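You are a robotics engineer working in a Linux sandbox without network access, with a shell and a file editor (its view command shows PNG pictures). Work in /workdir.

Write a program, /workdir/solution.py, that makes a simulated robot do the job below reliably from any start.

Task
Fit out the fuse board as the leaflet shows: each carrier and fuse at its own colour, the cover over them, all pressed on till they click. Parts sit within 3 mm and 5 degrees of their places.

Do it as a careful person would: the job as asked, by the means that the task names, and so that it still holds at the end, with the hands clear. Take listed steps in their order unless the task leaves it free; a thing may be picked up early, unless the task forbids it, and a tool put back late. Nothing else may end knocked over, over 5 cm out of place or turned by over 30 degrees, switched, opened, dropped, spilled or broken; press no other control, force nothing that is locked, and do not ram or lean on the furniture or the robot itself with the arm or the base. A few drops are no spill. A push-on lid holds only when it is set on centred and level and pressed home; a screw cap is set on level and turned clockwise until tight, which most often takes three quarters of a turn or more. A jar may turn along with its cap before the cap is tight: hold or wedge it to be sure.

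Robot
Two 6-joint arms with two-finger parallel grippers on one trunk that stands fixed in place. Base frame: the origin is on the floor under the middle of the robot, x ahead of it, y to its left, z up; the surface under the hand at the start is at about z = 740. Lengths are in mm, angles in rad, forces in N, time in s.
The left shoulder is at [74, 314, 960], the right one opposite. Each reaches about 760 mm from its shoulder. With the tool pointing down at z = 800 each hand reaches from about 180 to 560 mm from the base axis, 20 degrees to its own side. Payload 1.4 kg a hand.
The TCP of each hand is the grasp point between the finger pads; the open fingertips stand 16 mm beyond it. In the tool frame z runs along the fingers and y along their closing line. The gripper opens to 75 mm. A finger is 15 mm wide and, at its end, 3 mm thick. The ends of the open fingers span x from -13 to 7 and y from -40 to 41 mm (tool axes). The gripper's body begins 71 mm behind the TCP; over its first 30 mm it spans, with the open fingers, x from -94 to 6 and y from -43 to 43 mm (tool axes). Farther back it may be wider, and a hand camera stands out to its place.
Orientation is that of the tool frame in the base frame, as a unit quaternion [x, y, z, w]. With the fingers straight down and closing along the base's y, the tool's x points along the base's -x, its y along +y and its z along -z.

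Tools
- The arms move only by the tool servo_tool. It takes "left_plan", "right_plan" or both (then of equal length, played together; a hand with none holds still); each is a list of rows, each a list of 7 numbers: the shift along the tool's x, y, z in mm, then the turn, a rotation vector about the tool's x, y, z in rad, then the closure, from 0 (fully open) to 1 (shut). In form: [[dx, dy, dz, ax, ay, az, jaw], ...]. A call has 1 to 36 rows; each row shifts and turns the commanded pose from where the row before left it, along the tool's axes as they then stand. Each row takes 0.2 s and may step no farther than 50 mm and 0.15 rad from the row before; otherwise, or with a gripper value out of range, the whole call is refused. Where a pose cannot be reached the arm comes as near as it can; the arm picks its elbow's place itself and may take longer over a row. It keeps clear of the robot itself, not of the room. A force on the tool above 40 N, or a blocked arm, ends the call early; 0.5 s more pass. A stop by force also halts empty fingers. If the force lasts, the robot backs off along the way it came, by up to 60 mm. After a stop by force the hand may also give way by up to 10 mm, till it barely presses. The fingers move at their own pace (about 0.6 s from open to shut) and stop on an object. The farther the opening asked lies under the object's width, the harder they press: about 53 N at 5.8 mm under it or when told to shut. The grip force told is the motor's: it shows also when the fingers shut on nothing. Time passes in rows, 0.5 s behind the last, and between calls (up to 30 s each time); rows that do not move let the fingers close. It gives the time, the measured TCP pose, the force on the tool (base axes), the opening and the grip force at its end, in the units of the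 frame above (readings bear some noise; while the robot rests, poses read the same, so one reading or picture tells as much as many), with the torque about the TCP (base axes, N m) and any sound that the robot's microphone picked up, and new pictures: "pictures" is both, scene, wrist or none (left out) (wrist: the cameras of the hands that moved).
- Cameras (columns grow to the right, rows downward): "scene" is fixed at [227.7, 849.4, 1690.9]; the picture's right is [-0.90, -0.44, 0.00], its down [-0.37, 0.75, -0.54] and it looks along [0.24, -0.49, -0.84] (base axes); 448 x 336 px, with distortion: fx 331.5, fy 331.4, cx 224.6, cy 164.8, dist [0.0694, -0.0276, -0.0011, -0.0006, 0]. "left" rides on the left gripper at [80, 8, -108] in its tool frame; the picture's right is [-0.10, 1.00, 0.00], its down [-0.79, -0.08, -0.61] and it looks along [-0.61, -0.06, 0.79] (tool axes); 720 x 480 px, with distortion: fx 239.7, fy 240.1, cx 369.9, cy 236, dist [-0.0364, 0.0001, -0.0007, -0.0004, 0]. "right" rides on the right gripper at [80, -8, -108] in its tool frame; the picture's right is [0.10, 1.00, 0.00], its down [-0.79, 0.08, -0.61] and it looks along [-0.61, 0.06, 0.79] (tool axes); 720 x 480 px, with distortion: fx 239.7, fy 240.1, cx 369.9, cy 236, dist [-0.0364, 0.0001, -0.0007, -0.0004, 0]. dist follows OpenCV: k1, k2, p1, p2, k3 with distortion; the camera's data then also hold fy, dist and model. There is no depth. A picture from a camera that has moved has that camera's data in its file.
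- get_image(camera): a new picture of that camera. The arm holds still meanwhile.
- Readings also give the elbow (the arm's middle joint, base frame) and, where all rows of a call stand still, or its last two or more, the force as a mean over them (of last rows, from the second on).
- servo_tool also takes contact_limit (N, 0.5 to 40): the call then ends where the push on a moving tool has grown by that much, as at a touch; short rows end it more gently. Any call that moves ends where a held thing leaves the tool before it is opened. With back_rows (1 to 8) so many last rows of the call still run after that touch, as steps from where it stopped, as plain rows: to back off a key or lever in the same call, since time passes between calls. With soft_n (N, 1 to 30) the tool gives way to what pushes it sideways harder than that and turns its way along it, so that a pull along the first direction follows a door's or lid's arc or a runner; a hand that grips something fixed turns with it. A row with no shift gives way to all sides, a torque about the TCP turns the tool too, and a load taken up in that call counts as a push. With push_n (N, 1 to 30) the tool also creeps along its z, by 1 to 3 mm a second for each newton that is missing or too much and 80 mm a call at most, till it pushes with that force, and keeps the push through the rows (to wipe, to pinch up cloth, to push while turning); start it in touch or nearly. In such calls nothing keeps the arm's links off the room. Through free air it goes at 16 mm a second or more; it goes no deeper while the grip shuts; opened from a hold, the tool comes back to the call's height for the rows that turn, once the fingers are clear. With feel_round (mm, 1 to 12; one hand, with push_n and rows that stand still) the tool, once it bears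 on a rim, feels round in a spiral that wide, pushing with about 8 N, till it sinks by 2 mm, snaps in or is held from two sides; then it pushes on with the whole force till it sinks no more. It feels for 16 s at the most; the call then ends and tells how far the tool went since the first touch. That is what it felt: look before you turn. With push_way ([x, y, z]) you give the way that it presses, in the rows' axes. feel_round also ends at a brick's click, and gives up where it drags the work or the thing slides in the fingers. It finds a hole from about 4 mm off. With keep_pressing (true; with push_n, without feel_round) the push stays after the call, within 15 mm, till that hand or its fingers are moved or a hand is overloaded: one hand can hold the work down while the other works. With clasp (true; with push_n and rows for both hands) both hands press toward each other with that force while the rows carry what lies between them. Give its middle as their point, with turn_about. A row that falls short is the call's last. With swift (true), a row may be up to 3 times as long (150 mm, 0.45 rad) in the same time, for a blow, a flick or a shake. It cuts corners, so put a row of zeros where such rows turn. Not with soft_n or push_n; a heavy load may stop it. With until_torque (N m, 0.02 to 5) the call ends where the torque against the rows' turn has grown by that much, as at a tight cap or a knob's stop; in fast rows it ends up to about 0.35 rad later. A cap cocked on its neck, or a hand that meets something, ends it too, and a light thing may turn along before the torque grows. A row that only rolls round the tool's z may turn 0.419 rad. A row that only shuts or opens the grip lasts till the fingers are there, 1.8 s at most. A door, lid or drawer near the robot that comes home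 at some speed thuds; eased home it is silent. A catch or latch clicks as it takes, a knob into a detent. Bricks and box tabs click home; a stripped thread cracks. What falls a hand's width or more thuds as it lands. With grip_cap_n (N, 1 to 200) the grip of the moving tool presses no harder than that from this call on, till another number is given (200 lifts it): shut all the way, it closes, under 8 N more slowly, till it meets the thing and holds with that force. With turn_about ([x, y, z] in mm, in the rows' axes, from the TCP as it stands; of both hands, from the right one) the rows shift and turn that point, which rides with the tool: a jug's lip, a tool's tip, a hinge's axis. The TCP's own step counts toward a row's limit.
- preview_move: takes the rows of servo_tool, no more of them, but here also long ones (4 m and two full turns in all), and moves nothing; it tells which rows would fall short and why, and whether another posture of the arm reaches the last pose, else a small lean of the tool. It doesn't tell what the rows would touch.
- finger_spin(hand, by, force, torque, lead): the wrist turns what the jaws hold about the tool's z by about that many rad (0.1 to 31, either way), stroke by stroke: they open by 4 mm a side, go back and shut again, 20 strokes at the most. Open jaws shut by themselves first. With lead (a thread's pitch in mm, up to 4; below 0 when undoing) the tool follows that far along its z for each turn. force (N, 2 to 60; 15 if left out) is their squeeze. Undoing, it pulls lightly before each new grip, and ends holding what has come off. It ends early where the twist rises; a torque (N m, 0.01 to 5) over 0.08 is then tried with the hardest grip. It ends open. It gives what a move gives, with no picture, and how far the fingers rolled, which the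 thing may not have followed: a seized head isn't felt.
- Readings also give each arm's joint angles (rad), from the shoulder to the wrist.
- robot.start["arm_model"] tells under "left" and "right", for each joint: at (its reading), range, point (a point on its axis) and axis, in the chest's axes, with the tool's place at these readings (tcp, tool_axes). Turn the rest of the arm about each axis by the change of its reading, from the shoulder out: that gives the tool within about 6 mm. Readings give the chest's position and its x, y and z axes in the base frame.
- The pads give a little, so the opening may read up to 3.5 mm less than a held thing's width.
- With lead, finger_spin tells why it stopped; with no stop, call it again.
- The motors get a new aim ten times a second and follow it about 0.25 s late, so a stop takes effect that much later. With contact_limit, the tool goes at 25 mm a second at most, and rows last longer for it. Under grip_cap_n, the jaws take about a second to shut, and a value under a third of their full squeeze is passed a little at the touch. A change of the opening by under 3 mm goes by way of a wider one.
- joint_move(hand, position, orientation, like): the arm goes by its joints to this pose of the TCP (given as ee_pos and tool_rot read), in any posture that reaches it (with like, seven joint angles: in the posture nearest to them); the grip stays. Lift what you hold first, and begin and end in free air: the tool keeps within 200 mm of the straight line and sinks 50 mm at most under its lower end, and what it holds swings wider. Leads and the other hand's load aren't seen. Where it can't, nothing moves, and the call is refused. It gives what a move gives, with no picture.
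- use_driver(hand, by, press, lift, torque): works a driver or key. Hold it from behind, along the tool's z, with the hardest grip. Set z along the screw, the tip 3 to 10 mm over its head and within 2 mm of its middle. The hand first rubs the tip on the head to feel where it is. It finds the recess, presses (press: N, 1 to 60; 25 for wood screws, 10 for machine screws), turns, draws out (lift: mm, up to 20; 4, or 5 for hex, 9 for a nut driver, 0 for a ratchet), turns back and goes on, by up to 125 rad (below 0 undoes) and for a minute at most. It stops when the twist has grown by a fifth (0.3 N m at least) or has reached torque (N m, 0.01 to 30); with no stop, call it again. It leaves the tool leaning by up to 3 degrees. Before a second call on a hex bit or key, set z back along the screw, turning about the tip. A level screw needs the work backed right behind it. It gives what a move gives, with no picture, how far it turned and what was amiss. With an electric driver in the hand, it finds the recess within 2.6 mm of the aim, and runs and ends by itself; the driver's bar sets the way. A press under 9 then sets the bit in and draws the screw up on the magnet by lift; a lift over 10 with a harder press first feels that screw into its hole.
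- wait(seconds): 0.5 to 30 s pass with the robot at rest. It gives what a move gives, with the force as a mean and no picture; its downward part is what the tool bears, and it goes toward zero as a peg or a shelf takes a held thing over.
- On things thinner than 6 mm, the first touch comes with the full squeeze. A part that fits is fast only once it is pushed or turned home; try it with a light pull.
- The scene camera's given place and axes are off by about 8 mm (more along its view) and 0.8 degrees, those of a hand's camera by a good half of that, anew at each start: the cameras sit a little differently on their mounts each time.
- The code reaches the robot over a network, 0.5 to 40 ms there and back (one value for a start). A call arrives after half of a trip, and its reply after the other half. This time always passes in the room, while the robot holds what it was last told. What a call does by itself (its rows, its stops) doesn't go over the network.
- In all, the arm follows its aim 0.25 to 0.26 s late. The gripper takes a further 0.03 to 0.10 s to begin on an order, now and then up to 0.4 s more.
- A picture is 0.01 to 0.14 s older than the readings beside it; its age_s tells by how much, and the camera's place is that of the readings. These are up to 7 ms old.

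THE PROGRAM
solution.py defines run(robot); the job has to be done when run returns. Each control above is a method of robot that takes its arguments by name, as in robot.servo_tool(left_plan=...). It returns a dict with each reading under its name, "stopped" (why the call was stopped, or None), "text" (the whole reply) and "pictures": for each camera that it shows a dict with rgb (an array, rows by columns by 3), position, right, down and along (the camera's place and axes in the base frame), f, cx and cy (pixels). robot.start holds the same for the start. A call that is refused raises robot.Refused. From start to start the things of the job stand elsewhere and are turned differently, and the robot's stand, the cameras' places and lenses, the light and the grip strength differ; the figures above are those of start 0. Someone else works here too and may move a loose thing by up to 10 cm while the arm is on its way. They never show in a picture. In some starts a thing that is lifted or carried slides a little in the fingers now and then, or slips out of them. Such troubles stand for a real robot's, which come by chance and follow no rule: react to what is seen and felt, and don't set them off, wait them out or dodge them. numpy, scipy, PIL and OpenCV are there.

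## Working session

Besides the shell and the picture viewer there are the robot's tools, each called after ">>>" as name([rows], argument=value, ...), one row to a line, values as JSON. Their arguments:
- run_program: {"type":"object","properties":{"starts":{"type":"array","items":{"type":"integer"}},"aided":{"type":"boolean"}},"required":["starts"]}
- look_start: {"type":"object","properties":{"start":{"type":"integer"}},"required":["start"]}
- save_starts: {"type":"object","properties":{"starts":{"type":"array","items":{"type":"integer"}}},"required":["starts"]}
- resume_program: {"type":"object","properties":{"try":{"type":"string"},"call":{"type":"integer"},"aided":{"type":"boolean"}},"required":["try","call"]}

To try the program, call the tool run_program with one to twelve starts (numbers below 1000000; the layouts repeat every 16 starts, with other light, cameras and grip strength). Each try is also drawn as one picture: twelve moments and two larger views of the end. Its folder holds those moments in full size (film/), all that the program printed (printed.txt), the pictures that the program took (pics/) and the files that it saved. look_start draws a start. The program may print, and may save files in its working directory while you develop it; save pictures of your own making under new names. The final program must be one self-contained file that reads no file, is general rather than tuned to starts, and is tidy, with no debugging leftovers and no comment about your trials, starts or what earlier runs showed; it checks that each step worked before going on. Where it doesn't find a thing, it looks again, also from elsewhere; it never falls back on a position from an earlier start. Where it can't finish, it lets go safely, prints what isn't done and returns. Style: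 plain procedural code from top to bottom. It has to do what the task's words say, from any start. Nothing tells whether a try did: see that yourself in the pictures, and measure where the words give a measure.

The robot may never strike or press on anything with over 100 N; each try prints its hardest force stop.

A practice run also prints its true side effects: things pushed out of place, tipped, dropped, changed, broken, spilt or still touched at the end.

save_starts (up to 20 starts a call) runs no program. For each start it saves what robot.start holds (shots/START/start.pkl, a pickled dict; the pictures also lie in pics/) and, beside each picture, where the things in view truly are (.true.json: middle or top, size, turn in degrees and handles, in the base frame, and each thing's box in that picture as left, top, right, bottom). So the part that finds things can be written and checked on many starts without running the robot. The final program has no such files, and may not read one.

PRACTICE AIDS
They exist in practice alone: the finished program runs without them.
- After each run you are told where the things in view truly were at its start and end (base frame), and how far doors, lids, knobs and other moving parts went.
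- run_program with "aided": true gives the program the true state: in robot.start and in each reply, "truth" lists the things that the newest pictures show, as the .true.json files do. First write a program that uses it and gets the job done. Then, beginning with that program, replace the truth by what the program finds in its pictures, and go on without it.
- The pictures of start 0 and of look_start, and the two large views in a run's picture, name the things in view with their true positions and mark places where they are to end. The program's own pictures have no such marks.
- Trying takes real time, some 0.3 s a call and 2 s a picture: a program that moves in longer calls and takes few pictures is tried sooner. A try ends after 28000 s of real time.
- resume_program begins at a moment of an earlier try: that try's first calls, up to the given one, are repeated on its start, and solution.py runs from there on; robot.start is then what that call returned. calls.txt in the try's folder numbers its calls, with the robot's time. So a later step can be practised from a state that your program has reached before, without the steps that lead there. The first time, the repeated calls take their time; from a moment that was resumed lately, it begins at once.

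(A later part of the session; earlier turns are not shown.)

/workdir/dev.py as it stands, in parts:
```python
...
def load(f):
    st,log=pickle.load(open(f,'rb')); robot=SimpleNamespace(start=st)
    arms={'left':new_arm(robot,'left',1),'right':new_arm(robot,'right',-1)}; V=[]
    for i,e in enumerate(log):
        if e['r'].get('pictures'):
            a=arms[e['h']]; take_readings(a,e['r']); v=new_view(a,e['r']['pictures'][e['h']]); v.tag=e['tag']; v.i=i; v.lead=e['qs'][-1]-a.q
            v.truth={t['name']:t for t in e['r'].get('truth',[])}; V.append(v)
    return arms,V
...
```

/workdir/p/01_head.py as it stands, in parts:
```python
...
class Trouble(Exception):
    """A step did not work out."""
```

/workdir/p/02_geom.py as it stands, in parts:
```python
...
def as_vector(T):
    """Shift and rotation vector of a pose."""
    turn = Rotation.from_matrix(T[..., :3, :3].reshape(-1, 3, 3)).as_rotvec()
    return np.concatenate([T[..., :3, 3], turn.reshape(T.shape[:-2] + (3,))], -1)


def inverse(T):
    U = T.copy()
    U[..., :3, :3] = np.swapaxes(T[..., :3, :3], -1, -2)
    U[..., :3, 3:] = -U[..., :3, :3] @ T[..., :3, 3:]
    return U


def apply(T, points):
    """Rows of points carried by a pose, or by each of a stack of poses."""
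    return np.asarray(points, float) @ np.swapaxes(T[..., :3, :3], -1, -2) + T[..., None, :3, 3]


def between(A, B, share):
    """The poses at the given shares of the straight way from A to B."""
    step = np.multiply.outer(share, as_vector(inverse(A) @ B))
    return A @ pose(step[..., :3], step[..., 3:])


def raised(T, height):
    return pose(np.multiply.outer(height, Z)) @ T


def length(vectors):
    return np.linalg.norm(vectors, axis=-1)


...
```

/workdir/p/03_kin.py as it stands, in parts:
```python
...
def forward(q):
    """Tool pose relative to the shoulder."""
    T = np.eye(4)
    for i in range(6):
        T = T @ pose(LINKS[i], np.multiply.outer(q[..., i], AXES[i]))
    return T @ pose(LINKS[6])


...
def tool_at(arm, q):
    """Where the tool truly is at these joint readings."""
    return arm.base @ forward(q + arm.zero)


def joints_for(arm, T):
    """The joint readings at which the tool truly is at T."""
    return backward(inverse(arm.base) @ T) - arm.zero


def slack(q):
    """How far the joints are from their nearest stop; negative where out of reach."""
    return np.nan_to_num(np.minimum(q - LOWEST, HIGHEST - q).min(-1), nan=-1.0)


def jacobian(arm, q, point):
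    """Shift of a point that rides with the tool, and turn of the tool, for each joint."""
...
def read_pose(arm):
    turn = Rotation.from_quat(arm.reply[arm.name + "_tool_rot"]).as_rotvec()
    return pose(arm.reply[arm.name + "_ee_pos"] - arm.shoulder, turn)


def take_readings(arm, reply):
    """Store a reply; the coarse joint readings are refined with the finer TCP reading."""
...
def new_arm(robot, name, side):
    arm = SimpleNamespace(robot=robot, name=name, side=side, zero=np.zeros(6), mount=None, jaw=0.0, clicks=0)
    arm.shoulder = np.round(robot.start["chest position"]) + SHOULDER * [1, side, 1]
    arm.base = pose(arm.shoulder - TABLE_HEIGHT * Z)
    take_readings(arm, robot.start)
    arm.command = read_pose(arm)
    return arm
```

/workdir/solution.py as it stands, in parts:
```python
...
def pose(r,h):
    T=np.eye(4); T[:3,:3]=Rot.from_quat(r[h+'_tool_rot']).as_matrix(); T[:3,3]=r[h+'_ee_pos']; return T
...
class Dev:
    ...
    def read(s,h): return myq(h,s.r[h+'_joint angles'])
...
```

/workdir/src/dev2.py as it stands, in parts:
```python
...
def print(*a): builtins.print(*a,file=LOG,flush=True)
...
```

View /workdir/start0/pics/000_scene.png

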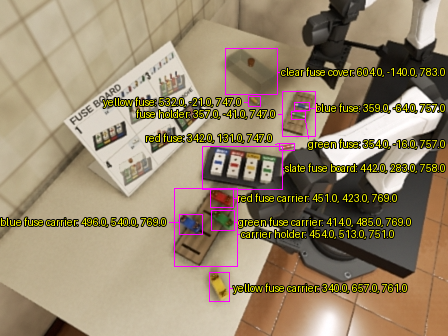

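```bash
cd /workdir; cat lm.py; python lm.py runs/022_start5 4 0.66; ls runs/022_start5; cat shots/0/pics/000_scene.true.json | head -c 3000
```

```text
import sys,pickle,cv2,numpy as np
st,log=pickle.load(open(sys.argv[1]+'/log.pkl','rb')); cols=int(sys.argv[2]); sc=float(sys.argv[3]); tags=sys.argv[4:]
ims=[]
for i,e in enumerate(log):
    if e['r'].get('pictures') and (not tags or any(t in e['tag'] for t in tags)):
        im=cv2.resize(e['r']['pictures'][e['h']]['rgb'][...,::-1],None,fx=sc,fy=sc,interpolation=cv2.INTER_AREA); cv2.putText(im,f"{i} {e['tag']}",(4,14),0,.45,(255,0,255),1); ims.append(im)
while len(ims)%cols: ims.append(ims[0]*0)
cv2.imwrite('v/a.png',np.vstack([np.hstack(ims[i:i+cols]) for i in range(0,len(ims),cols)]))
calls.txt
dev.txt
film
film.png
log.pkl
pics
printed.txt
solution.py
{"time_s": 0.0, "things": [{"name": "slate fuse board", "centre": [442.0, 283.0, 758.0], "size": [250.0, 131.0, 37.0], "yaw": 15.0, "tilt": 0, "foot_top_z": [740.0, 777.0], "box": [202, 146, 282, 189]}, {"name": "green fuse carrier", "centre": [414.0, 485.0, 769.0], "size": [26.0, 68.0, 41.0], "yaw": -101.0, "tilt": 0, "foot_top_z": [748.0, 789.0], "box": [211, 210, 234, 230]}, {"name": "green fuse", "centre": [354.0, -16.0, 757.0], "size": [14.0, 51.0, 14.0], "yaw": -85.0, "tilt": 5, "foot_top_z": [750.0, 765.0], "box": [291, 111, 305, 119]}, {"name": "yellow fuse carrier", "centre": [340.0, 657.0, 761.0], "size": [26.0, 68.0, 41.0], "yaw": 56.0, "tilt": 0, "foot_top_z": [740.0, 781.0], "box": [209, 272, 229, 301]}, {"name": "yellow fuse", "centre": [532.0, -21.0, 747.0], "size": [14.0, 51.0, 14.0], "yaw": 67.0, "tilt": 0, "foot_top_z": [740.0, 754.0], "box": [248, 96, 260, 106]}, {"name": "red fuse carrier", "centre": [451.0, 423.0, 769.0], "size": [26.0, 68.0, 41.0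], "yaw": -92.0, "tilt": 0, "foot_top_z": [748.0, 789.0], "box": [210, 189, 233, 207]}, {"name": "red fuse", "centre": [342.0, 131.0, 747.0], "size": [14.0, 51.0, 14.0], "yaw": -51.0, "tilt": 0, "foot_top_z": [740.0, 754.0], "box": [279, 143, 294, 150]}, {"name": "blue fuse carrier", "centre": [496.0, 540.0, 769.0], "size": [26.0, 68.0, 41.0], "yaw": -96.0, "tilt": 0, "foot_top_z": [748.0, 789.0], "box": [179, 214, 202, 234]}, {"name": "blue fuse", "centre": [359.0, -64.0, 757.0], "size": [14.0, 51.0, 14.0], "yaw": -85.0, "tilt": 5, "foot_top_z": [750.0, 765.0], "box": [294, 102, 309, 110]}, {"name": "clear fuse cover", "centre": [604.0, -140.0, 783.0], "size": [204.0, 84.0, 86.0], "yaw": -22.0, "tilt": 0, "foot_top_z": [740.0, 826.0], "box": [225, 48, 277, 94]}, {"name": "fuse holder", "centre": [357.0, -41.0, 747.0], "size": [200.0, 75.0, 14.0], "yaw": -85.0, "tilt": 0, "foot_top_z": [740.0, 754.0], "box": [282, 91, 315, 136]}, {"name": "carrier holder", "centre": [454.0, 513.0, 751.0], "size": [230.0, 85.0, 22.0], "yaw": -92.0, "tilt": 0, "foot_top_z": [740.0, 762.0], "box": [174, 188, 237, 266]}]}
```

View /workdir/v/a.png

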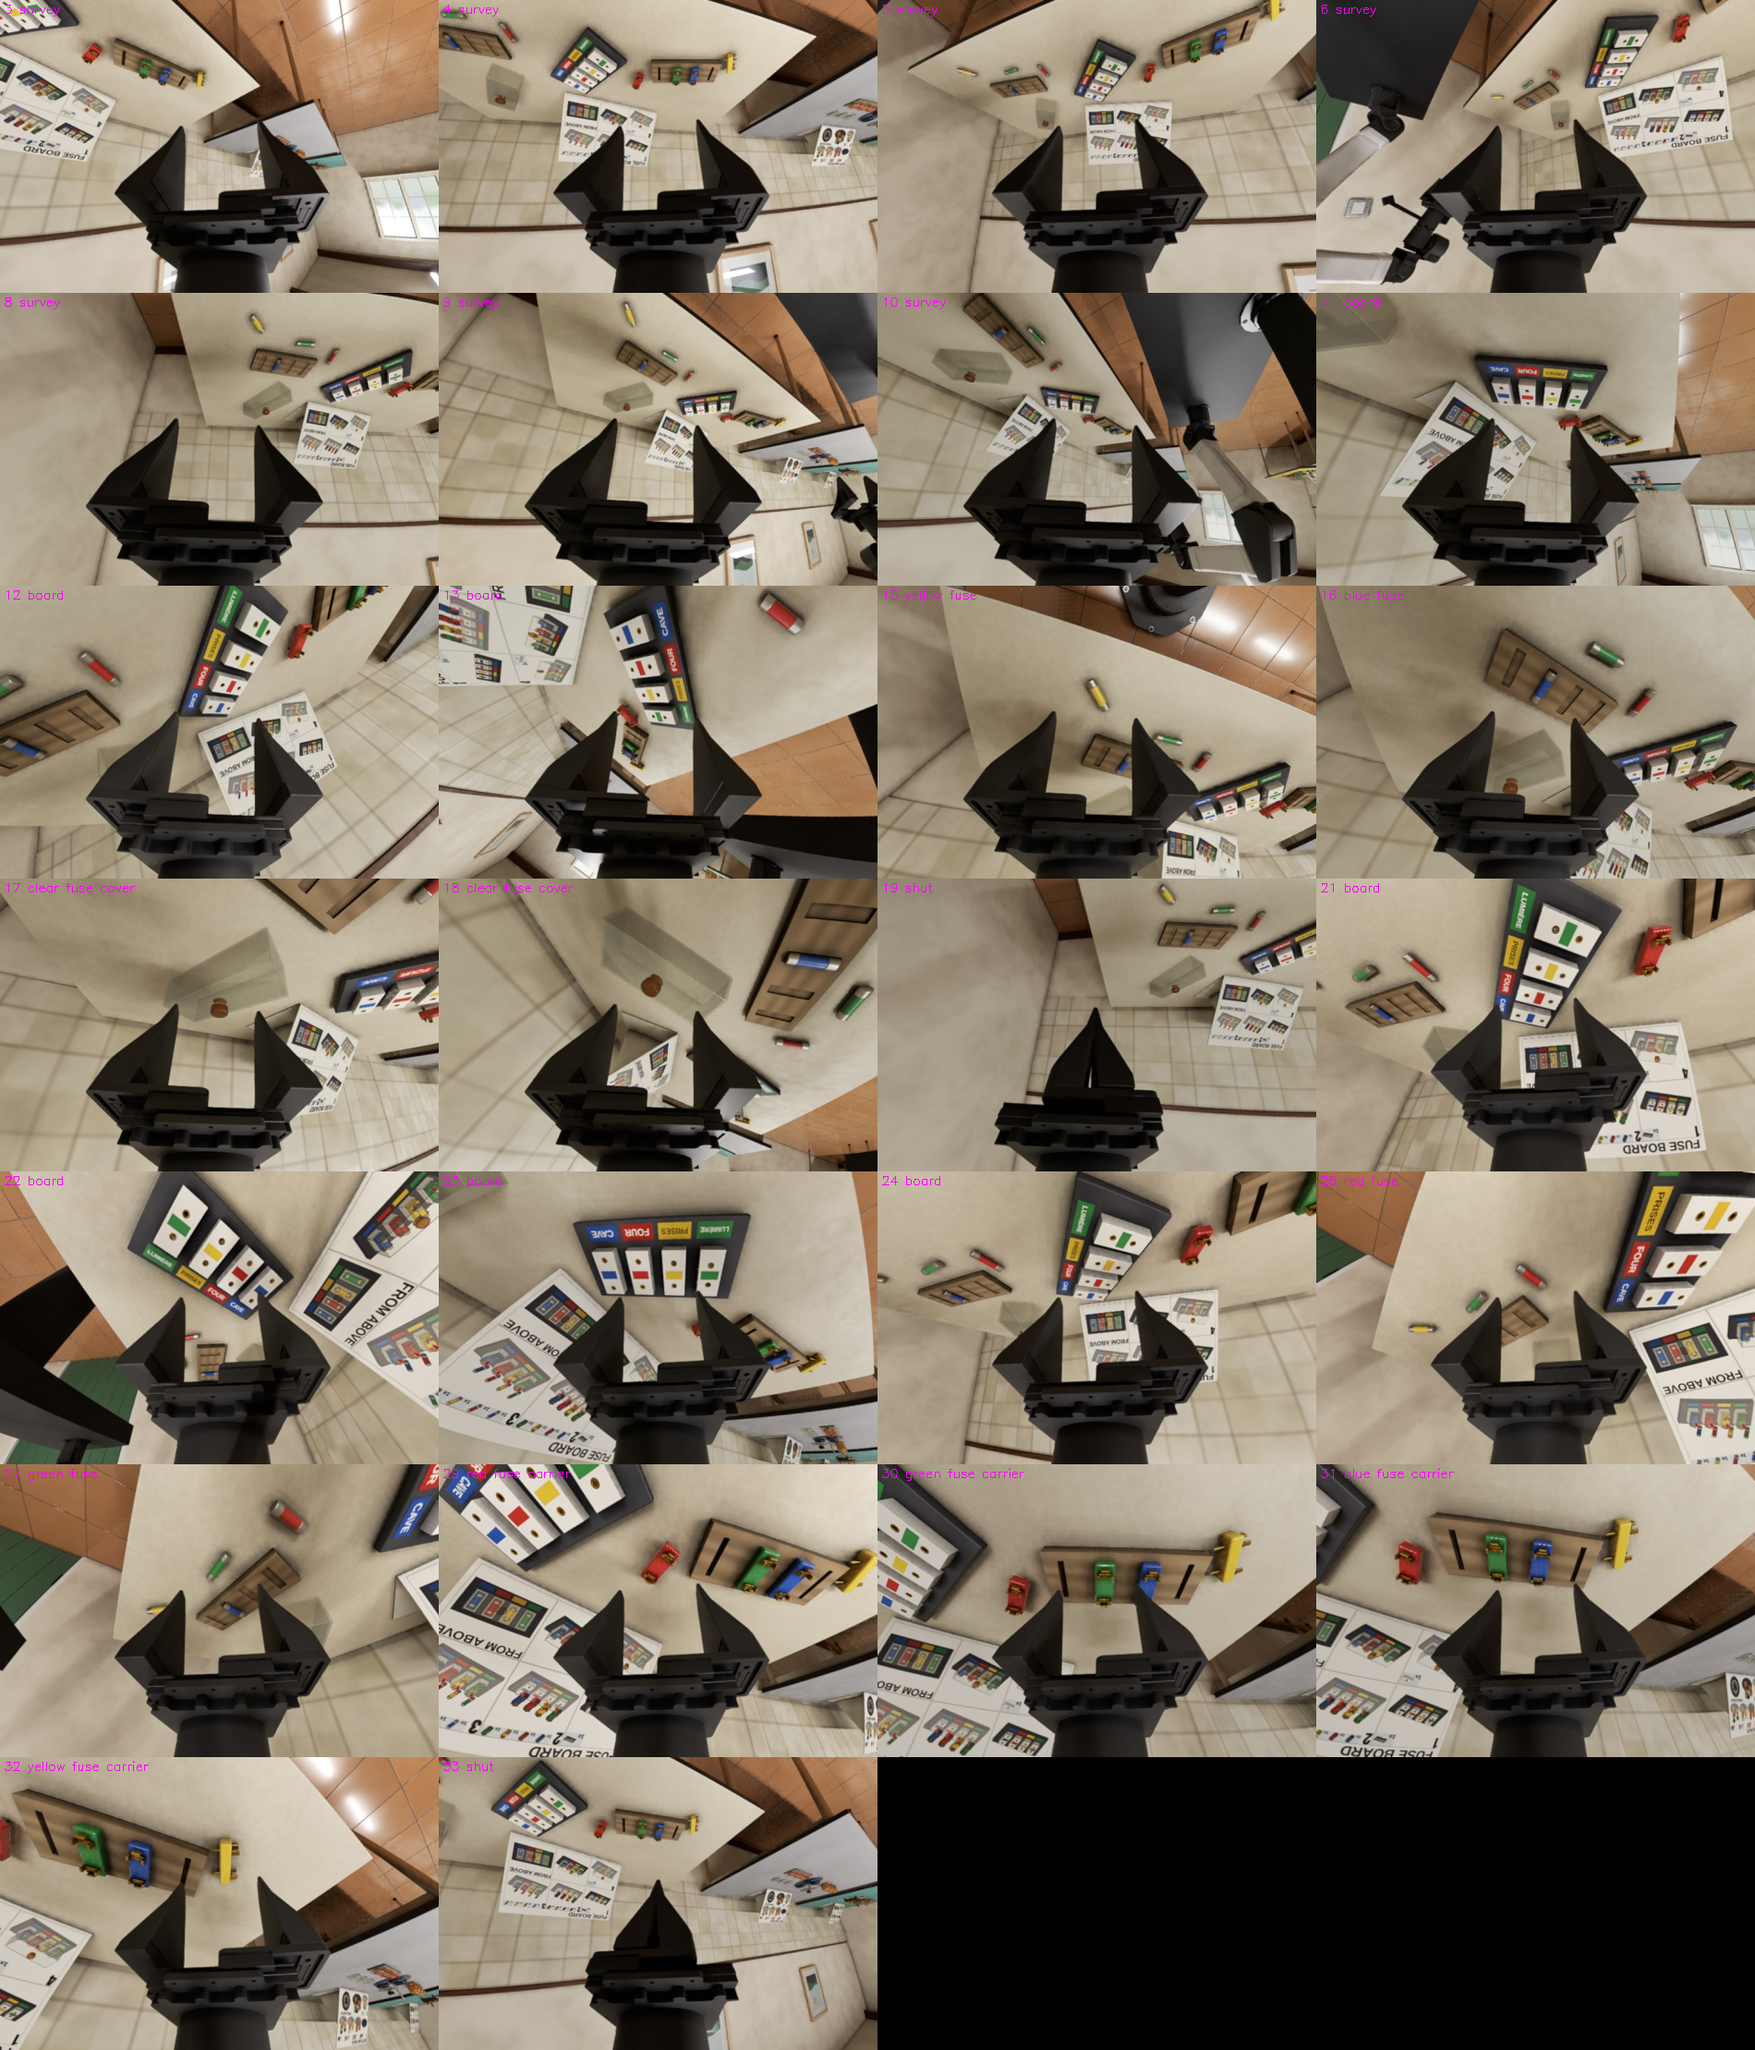

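```bash
cd /workdir; cat > t20.py <<'E'
import pickle,glob,json,numpy as np
np.set_printoptions(suppress=True,precision=0,linewidth=200)
L={}
for s in range(16):
    th={}
    for f in glob.glob(f'shots/{s}/pics/*.true.json'):
        for t in json.load(open(f))['things']: th.setdefault(t['name'],t)
    for f in glob.glob(f'runs/022_start{s}/log.pkl')+glob.glob(f'runs/014_start{s}/log.pkl')+glob.glob(f'runs/013_start{s}/log.pkl'):
        st,log=pickle.load(open(f,'rb'))
        for e in log:
            for t in e['r'].get('truth',[]): th.setdefault(t['name'],t)
    L[s]=th
pickle.dump(L,open('layouts.pkl','wb'))
def rel(p,d,side=1):
    v=np.array(p[:2])-[60,300*side]; az=np.degrees(np.arctan2(v[1],v[0])); return f"{np.hypot(*v):.0f}/{(d-az+90)%180-90:+.0f}"
for s,th in L.items():
    b=th['slate fuse board']; y=np.radians(b['yaw']); c=np.array(b['centre'][:2])+9.5*np.array([-np.sin(y),np.cos(y)])
    sl=[c+x*np.array([np.cos(y),np.sin(y)]) for x in(-81,-27,27,81)]
    print(s,'slotsL',[rel(p,b['yaw']+90) for p in sl],'R',[rel(p,b['yaw']+90,-1) for p in sl[::3]])
    print('   car',[ (rel(t['centre'],t['yaw']+90),int(t['centre'][2]-740),t['tilt']) for t in [th.get(n+' fuse carrier') for n in('green','yellow','red','blue')] if t],'fuseR',[rel(t['centre'],t['yaw']+90,-1) for t in [th.get(n+' fuse') for n in('green','yellow','red','blue')] if t])
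print(set(n for th in L.values() for n in th))
E
python t20.py | tr -d "'"
```

```text
0 slotsL [303/-70, 354/-73, 406/-75, 458/-77] R [646/+43, 765/+52]
   car [(399/-39, 29, 0), (454/-86, 21, 0), (410/-19, 29, 0), (498/-35, 29, 0)] fuseR [409/-39, 548/-54, 515/-18, 381/-33]
1 slotsL [381/-53, 425/-58, 472/-61, 520/-64] R [649/+61, 795/+67]
   car [(503/-20, 29, 0), (634/-52, 21, 0), (521/-25, 21, 0), (527/-26, 29, 0)] fuseR [437/-45, 394/-23, 490/+90, 510/-41]
2 slotsL [513/+9, 523/+14, 539/+20, 560/+25] R [736/-45, 631/-35]
   car [(554/-20, 29, 0), (435/+16, 21, 0), (500/-59, 29, 0), (577/-26, 29, 0)] fuseR [495/-23, 370/-10, 534/+86, 377/-8]
3 slotsL [631/+33, 603/+28, 580/+24, 560/+19] R [735/-19, 802/-30]
   car [(418/-33, 29, 0), (743/-7, 21, 0), (388/-26, 29, 0), (612/-28, 21, 0)] fuseR [500/+61, 397/+51, 554/-34, 496/-23]
4 slotsL [383/-74, 435/-76, 487/-78, 540/-79] R [605/+35, 711/+46]
   car [(541/-21, 29, 0), (385/+8, 21, 0), (376/-47, 21, 0), (565/-26, 29, 0)] fuseR [356/+6, 458/-1, 444/+54, 462/-7]
5 slotsL [442/+55, 487/+59, 534/+62, 582/+64] R [698/-3, 708/+10]
   car [(488/-10, 29, 0), (513/+0, 13, 90), (514/-20, 21, 0), (502/-17, 29, 0)] fuseR [420/+61, 326/+33, 506/-33, 462/-24]
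6 slotsL [565/+28, 541/+23, 522/+18, 508/+12] R [581/-35, 686/-46]
   car [(350/-40, 29, 0), (482/+12, 21, 0), (314/-32, 29, 0), (391/-47, 29, 0)] fuseR [414/-24, 430/-32, 400/+11, 292/+64]
7 slotsL [431/+29, 459/+35, 492/+40, 529/+45] R [706/-29, 644/-16]
   car [(533/-52, 29, 0), (632/-43, 21, 0), (487/-48, 29, 0), (582/-56, 29, 0)] fuseR [473/-31, 436/+71, 459/-28, 450/-26]
8 slotsL [461/-27, 439/-21, 423/-14, 413/-7] R [764/-79, 605/-76]
   car [(368/-37, 29, 0), (524/-16, 21, 0), (335/-29, 29, 0), (407/-44, 29, 0)] fuseR [424/-44, 275/-80, 492/-77, 420/+76]
9 slotsL [311/-14, 328/-23, 352/-31, 383/-38] R [517/+77, 676/+80]
   car [(463/-38, 29, 0), (487/+56, 13, 90), (429/-31, 29, 0), (501/-43, 29, 0)] fuseR [316/-40, 222/-12, 352/+26, 252/+86]
10 slotsL [377/+86, 431/+86, 484/+87, 538/+87] R [697/+27, 783/+37]
   car [(417/+64, 21, 0), (740/-65, 21, 0), (472/-26, 21, 0), (622/-2, 29, 0)] fuseR [530/-16, 478/+18, 570/-16, 437/-23]
11 slotsL [457/-9, 451/-2, 452/+5, 460/+11] R [779/-59, 645/-52]
   car [(481/-49, 29, 0), (637/-59, 13, 90), (437/-44, 29, 0), (528/-53, 29, 0)] fuseR [574/-73, 383/-55, 520/+25, 459/+18]
12 slotsL [502/+27, 480/+21, 463/+15, 452/+8] R [590/-39, 703/-49]
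   car [(418/-17, 29, 0), (535/-48, 21, 0), (404/-9, 29, 0), (439/-25, 29, 0)] fuseR [428/-33, 305/-41, 440/-69, 404/-27]
13 slotsL [607/-66, 558/-64, 510/-61, 464/-58] R [751/+63, 611/+56]
   car [(431/-10, 29, 0), (649/+38, 21, 0), (424/-2, 29, 0), (402/-10, 28, 21)] fuseR [519/-27, 409/-61, 487/+52, 498/-23]
14 slotsL [513/+45, 477/+40, 444/+35, 416/+29] R [572/-22, 651/-35]
   car [(523/-9, 29, 0), (551/-62, 21, 0), (518/-2, 29, 0), (333/-66, 21, 0)] fuseR [413/-18, 458/+66, 432/-24, 309/-24]
15 slotsL [456/-77, 403/-75, 351/-73, 300/-70] R [736/+48, 624/+38]
   car [(398/-22, 29, 0), (541/+52, 21, 0), (471/+53, 21, 0), (425/-30, 29, 0)] fuseR [357/-24, 329/-9, 582/-8, 340/-17]
{green fuse, red fuse, yellow fuse carrier, red fuse carrier, fuse holder, blue fuse, leaflet, green fuse carrier, clear fuse cover, carrier holder, blue fuse carrier, slate fuse board, yellow fuse}
```

```bash
cd /workdir; cat > p/04_move.py <<'E'

# ---------------------------------------------------------------- driving the soft joints

FRICTION = np.array([0.010, 0.027, 0.014, 0.015, 0.016, 0.015])   # lead of the command at which a joint slips
SAG = np.array([0, -0.004, -0.003, 0, 0, 0])
STIFFNESS = np.array([80, 80, 80, 10, 10, 10]) * 1000.0           # N mm / rad


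def play(arm, commands, gap=None, picture=False):
    """Lead the command through these joint values, a row each. False if the robot stopped early."""
    if gap is not None:
        arm.jaw = float(np.clip(1 - gap / 75, 0, 1))
    rows = []
    for T in forward(np.array(commands) + SAG):
        parts = 2
        while parts > 1:
            step = as_vector(inverse(arm.command) @ T)
            parts = np.ceil(max(length(step[:3]) / 49, length(step[3:]) / 0.147, 1))
            row = np.r_[np.round(step[:3] / parts, 1), np.round(step[3:] / parts, 3), arm.jaw]
            arm.command = arm.command @ pose(row[:3], row[3:6])
            rows.append(row.tolist())
    arm.aim = commands[-1]
    while rows:
        plan, rows = rows[:36], rows[36:]
        reply = arm.robot.servo_tool(**{arm.name + "_plan": plan}, pictures="wrist" if picture and not rows else "none")
        take_readings(arm, reply)
        arm.clicks += any(sound in str(reply.get("heard")) for sound in ("snap", "click"))
        if reply["stopped"]:
            arm.command, arm.aim = read_pose(arm), arm.q
            return False
    return True


def lead(arm, step):
    """How far the command has to be ahead of each joint for it to move this way."""
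    return np.where(step > 0, arm.friction[0], -arm.friction[1])


def follow(arm, path, **options):
    """Move along joint values, with the command ahead by just the friction."""
    steps = np.diff(np.vstack([arm.q, path]), axis=0)
    leads = lead(arm, steps) * np.clip(abs(steps) * len(path) / 0.004, 0, 1)
    ahead = path + leads
    return play(arm, [arm.q + 0.8 * leads[0], *ahead, ahead[-1], path[-1] + 0.5 * leads[-1]], **options)


def glide(arm, T, pace=8.0, **options):
    """Move the tool straight to T at so many mm a row."""
    now = tool_at(arm, arm.q)
    step = as_vector(inverse(now) @ T)
    count = int(max(length(step[:3]), length(step[3:]) * 200) / pace) + 2
    path = joints_for(arm, between(now, T, np.arange(1, count + 1) / count))
    if slack(path[-1]) < -0.02:
        raise Trouble("a pose is out of reach")
    return follow(arm, path[slack(path) >= -0.02], **options)


def nudge(arm, step, **options):
    """A short pulse beyond the friction: steps finer than those of a joint that sticks and slips."""
    before, active = arm.q, step != 0
    pulse = before + active * lead(arm, step) + 1.2 * step
    play(arm, [pulse, pulse, before + step], **options)
    missing = np.clip((step - (arm.q - before)) * np.sign(step), -0.003, 0.003)
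    arm.friction = np.clip(arm.friction + 0.5 * missing * [step > 0, step < 0], 0.6 * FRICTION, 1.5 * FRICTION)


def settle(arm, T, point, tolerance, rounds=8):
    """Nudge until a point of the tool is within tolerance of where it is at T, with little twist."""
    for _ in range(rounds):
        now = tool_at(arm, arm.q)
        place = apply(now, [point])[0]
        weights = np.array([1, 1, 0.4, 25, 25, 30])
        miss = np.r_[apply(T, [point])[0] - place, as_vector(T @ inverse(now))[3:]] * weights
        if length(miss) < tolerance:
            return True
        rates = jacobian(arm, arm.q, place) * weights[:, None]
        choices = []
        for used in itertools.product((0, 1), repeat=6):
            step = np.linalg.lstsq(rates * used, miss, rcond=None)[0] * used
            scatter = (np.array([1.5, 2.5, 2.5, 1.2, 1.2, 1.5]) / 1000 + 0.15 * abs(step)) * used
            choices.append((np.square(miss - rates @ step).sum() + np.square(rates * scatter).sum(), step))
        nudge(arm, min(choices[1:], key=lambda choice: choice[0])[1])
    return False


def push(arm, point, force, rows=4, **options):
    """Build up a force at a point of the tool by asking each joint for its share of the torque."""
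    torque = force @ jacobian(arm, arm.q, apply(tool_at(arm, arm.q), [point])[0])[:3]
    aim = arm.q + torque / STIFFNESS + lead(arm, torque) * [0, 1, 0, 0, 0, 0]
    return play(arm, np.linspace(arm.aim, aim, rows + 1)[1:], **options)

E
python - <<'E'
import re
s=open('/workdir/p/03_kin.py').read()
s=s.replace("    arm.command = read_pose(arm)\n    return arm","    arm.command, arm.aim, arm.friction = read_pose(arm), arm.q, np.array([FRICTION, FRICTION])\n    return arm")
open('/workdir/p/03_kin.py','w').write(s)
E
cat > src/log.py <<'E'
import builtins,pickle
np.set_printoptions(suppress=True,precision=2,linewidth=220)
LOG=open('dev.txt','w')
def dbg(*a): builtins.print(*a,file=LOG,flush=True)
E
cat > src/e7.py <<'E'
def mk(arm,p,roll,tilt):
    az=np.arctan2(*(p-arm.base[:3,3])[1::-1])
    return pose(p,Z*az)@pose(turn=-Y*np.radians(tilt))@pose(turn=Z*np.radians(roll))@pose(turn=Y*np.pi)
def run(robot):
    arm=new_arm(robot,'left',1)
    arm.zero=np.array([1,-1,-7,-77,4,-88])/1000; arm.base=pose([-20,3,-3])@arm.base
    def show(t):
        r=arm.reply; dbg(t,tool_at(arm,arm.q)[:3,3],'lead',((arm.aim-arm.q)*1000).round(),'F',r['left_wrist_force'],r['stopped'] or '',r.get('heard',''),[l for l in r['text'].split('\n') if ':' not in l[:25]])
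    def sweep(q): follow(arm,np.linspace(arm.q,q,int(abs(q-arm.q).max()/.08)+3)[1:],gap=0)
    tip=np.array([0,0,16.])
    rng=np.random.default_rng(0)
    for p,roll,tilt in (((600,650,0),0,35),((520,700,0),90,25),((450,680,0),110,5)):
        T=mk(arm,np.array(p,float),roll,tilt)@pose(-tip)
        sweep(joints_for(arm,raised(T,90))); show('over')
        for k in range(4):
            U=pose(np.r_[rng.uniform(-8,8,2),0])@raised(T,20+(k%2)*25)
            glide(arm,U); dbg('glide miss',tool_at(arm,arm.q)[:3,3]-U[:3,3],((arm.q-joints_for(arm,U))*1000).round())
            for i in range(8):
                if settle(arm,U,tip,.5,1): break
                dbg('   miss',(apply(tool_at(arm,arm.q),[tip])-apply(U,[tip]))[0],((arm.q-joints_for(arm,U))*1000).round())
        dbg(arm.friction*1000)
        glide(arm,raised(T,4))
        for F in (1,1,1,4,8,12,16,20,24,28,32):
            ok=push(arm,tip,-Z*F); show(F)
            if not ok: break
        push(arm,tip,-Z*.1); show('rel')
        way=tool_at(arm,arm.q)[:3,:3].T@-Z
        r=robot.servo_tool(left_plan=[[0,0,0,0,0,0,1]]*25,push_n=20,push_way=way.tolist()); take_readings(arm,r); show('push_n'); dbg(r['text'][:600])
        arm.command=read_pose(arm); arm.aim=arm.q
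        glide(arm,raised(T,90)); show('up')
        U=pose(arm.shoulder)@forward(arm.q)
        r=robot.joint_move(hand='left',position=U[:3,3].tolist(),orientation=Rotation.from_matrix(U[:3,:3]).as_quat().tolist()); arm.command=forward(arm.q); arm.aim=arm.q; take_readings(arm,r); show('jm')
E
cat p/0[1-4]*.py src/log.py src/e7.py > solution.py
```

```text
(no output)
```

>>> run_program(starts=[0], aided=true)

```text
start 0: the program crashed; ended at 0 s after 0 calls; force stops 0; side effects: none; picture: runs/023_start0/film.png
truly, at the start (base frame, mm): slate fuse board middle [442.0, 283.0, 758.0], turned 15.0 degrees; green fuse carrier middle [414.0, 485.0, 769.0], turned -101.0 degrees; green fuse middle [354.0, -16.0, 757.0], turned -85.0 degrees; yellow fuse carrier middle [340.0, 657.0, 761.0], turned 56.0 degrees; yellow fuse middle [532.0, -21.0, 747.0], turned 67.0 degrees; red fuse carrier middle [451.0, 423.0, 769.0], turned -92.0 degrees; red fuse middle [342.0, 131.0, 747.0], turned -51.0 degrees; blue fuse carrier middle [496.0, 540.0, 769.0], turned -96.0 degrees; blue fuse middle [359.0, -64.0, 757.0], turned -85.0 degrees; clear fuse cover middle [604.0, -140.0, 783.0], turned -22.0 degrees; fuse holder middle [357.0, -41.0, 747.0], turned -85.0 degrees; carrier holder middle [454.0, 513.0, 751.0], turned -92.0 degrees
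truly, at the end (base frame, mm): slate fuse board middle [442.0, 283.0, 758.0], turned 15.0 degrees; green fuse carrier middle [414.0, 485.0, 769.0], turned -101.0 degrees; green fuse middle [354.0, -16.0, 757.0], turned -85.0 degrees; yellow fuse carrier middle [340.0, 657.0, 761.0], turned 56.0 degrees; yellow fuse middle [532.0, -21.0, 747.0], turned 67.0 degrees; red fuse carrier middle [451.0, 423.0, 769.0], turned -92.0 degrees; red fuse middle [342.0, 131.0, 747.0], turned -51.0 degrees; blue fuse carrier middle [496.0, 540.0, 769.0], turned -96.0 degrees; blue fuse middle [359.0, -64.0, 757.0], turned -85.0 degrees; clear fuse cover middle [604.0, -140.0, 783.0], turned -22.0 degrees; fuse holder middle [357.0, -41.0, 747.0], turned -85.0 degrees; carrier holder middle [454.0, 513.0, 751.0], turned -92.0 degrees
Traceback (most recent call last):
  File "solution.py", line 280, in run
    sweep(joints_for(arm,raised(T,90))); show('over')
    ~~~~~^^^^^^^^^^^^^^^^^^^^^^^^^^^^^^
  File "solution.py", line 275, in sweep
    def sweep(q): follow(arm,np.linspace(arm.q,q,int(abs(q-arm.q).max()/.08)+3)[1:],gap=0)
                                                 ~~~^^^^^^^^^^^^^^^^^^^^^^^^
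ValueError: cannot convert float NaN to integer
```

```bash
cd /workdir; cat $(ls -d runs/* | tail -1)/dev.txt | cut -c1-330
```

```text
(no output)
```

```bash
cd /workdir; sed -i 's/sweep(joints_for(arm,raised(T,90)))/sweep(joints_for(arm,T)-[0,.2,0,0,0,0])/; s/glide(arm,raised(T,90)); show/sweep(joints_for(arm,T)-[0,.2,0,0,0,0]); show/; s/((600,650,0),0,35),((520,700,0),90,25),((450,680,0),110,5)/((530,680,0),0,35),((490,700,0),90,25),((420,660,0),110,5)/' src/e7.py
cat p/0[1-4]*.py src/log.py src/e7.py > solution.py
python - <<'E'
exec(open('solution.py').read())
st=pickle.load(open('shots/0/start.pkl','rb'))
arm=new_arm(SimpleNamespace(start=st),'left',1);arm.zero=np.array([1,-1,-7,-77,4,-88])/1000; arm.base=pose([-20,3,-3])@arm.base
for p,roll,tilt in (((530,680,0),0,35),((490,700,0),90,25),((420,660,0),110,5)):
    T=mk(arm,np.array(p,float),roll,tilt)@pose(-Z*16); print(joints_for(arm,T),joints_for(arm,raised(T,45)))
E
```

```text
[ 0.65  1.21  0.92  0.49 -0.    0.09] [ 0.65  1.14  0.87  0.61 -0.    0.09]
[ 0.81  1.14  1.06  0.59  0.03 -1.41] [ 0.81  1.06  1.03  0.7   0.03 -1.41]
[ 0.84  1.06  1.13  0.95  0.   -1.75] [ 0.84  1.    1.07  1.07  0.   -1.75]
```

>>> run_program(starts=[8], aided=true)

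```text
start 8: the program ran to its end; ended at 205 s after 137 calls; force stops 0; side effects: none; picture: runs/024_start8/film.png
truly, at the start (base frame, mm): slate fuse board middle [477.0, 240.0, 758.0], turned -116.0 degrees; green fuse carrier middle [377.0, 486.0, 769.0], turned -97.0 degrees; green fuse middle [365.0, -5.0, 757.0], turned -90.0 degrees; yellow fuse carrier middle [516.0, 558.0, 761.0], turned -76.0 degrees; yellow fuse middle [262.0, -114.0, 747.0], turned 53.0 degrees; red fuse carrier middle [370.0, 426.0, 769.0], turned -97.0 degrees; red fuse middle [270.0, 145.0, 747.0], turned -102.0 degrees; blue fuse carrier middle [385.0, 545.0, 769.0], turned -97.0 degrees; blue fuse middle [275.0, 61.0, 747.0], turned 45.0 degrees; clear fuse cover middle [510.0, -34.0, 783.0], turned -72.0 degrees; fuse holder middle [365.0, -30.0, 747.0], turned -90.0 degrees; carrier holder middle [381.0, 515.0, 751.0], turned -97.0 degrees
truly, at the end (base frame, mm): slate fuse board middle [477.0, 240.0, 758.0], turned -116.0 degrees; green fuse carrier middle [377.0, 486.0, 769.0], turned -97.0 degrees; green fuse middle [365.0, -5.0, 757.0], turned -90.0 degrees; yellow fuse carrier middle [516.0, 558.0, 761.0], turned -76.0 degrees; yellow fuse middle [262.0, -114.0, 747.0], turned 53.0 degrees; red fuse carrier middle [370.0, 426.0, 769.0], turned -97.0 degrees; red fuse middle [270.0, 145.0, 747.0], turned -102.0 degrees; blue fuse carrier middle [385.0, 545.0, 769.0], turned -97.0 degrees; blue fuse middle [275.0, 61.0, 747.0], turned 45.0 degrees; clear fuse cover middle [510.0, -34.0, 783.0], turned -72.0 degrees; carrier holder middle [381.0, 515.0, 751.0], turned -97.0 degrees; fuse holder middle [365.0, -30.0, 747.0], turned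 -90.0 degrees
```

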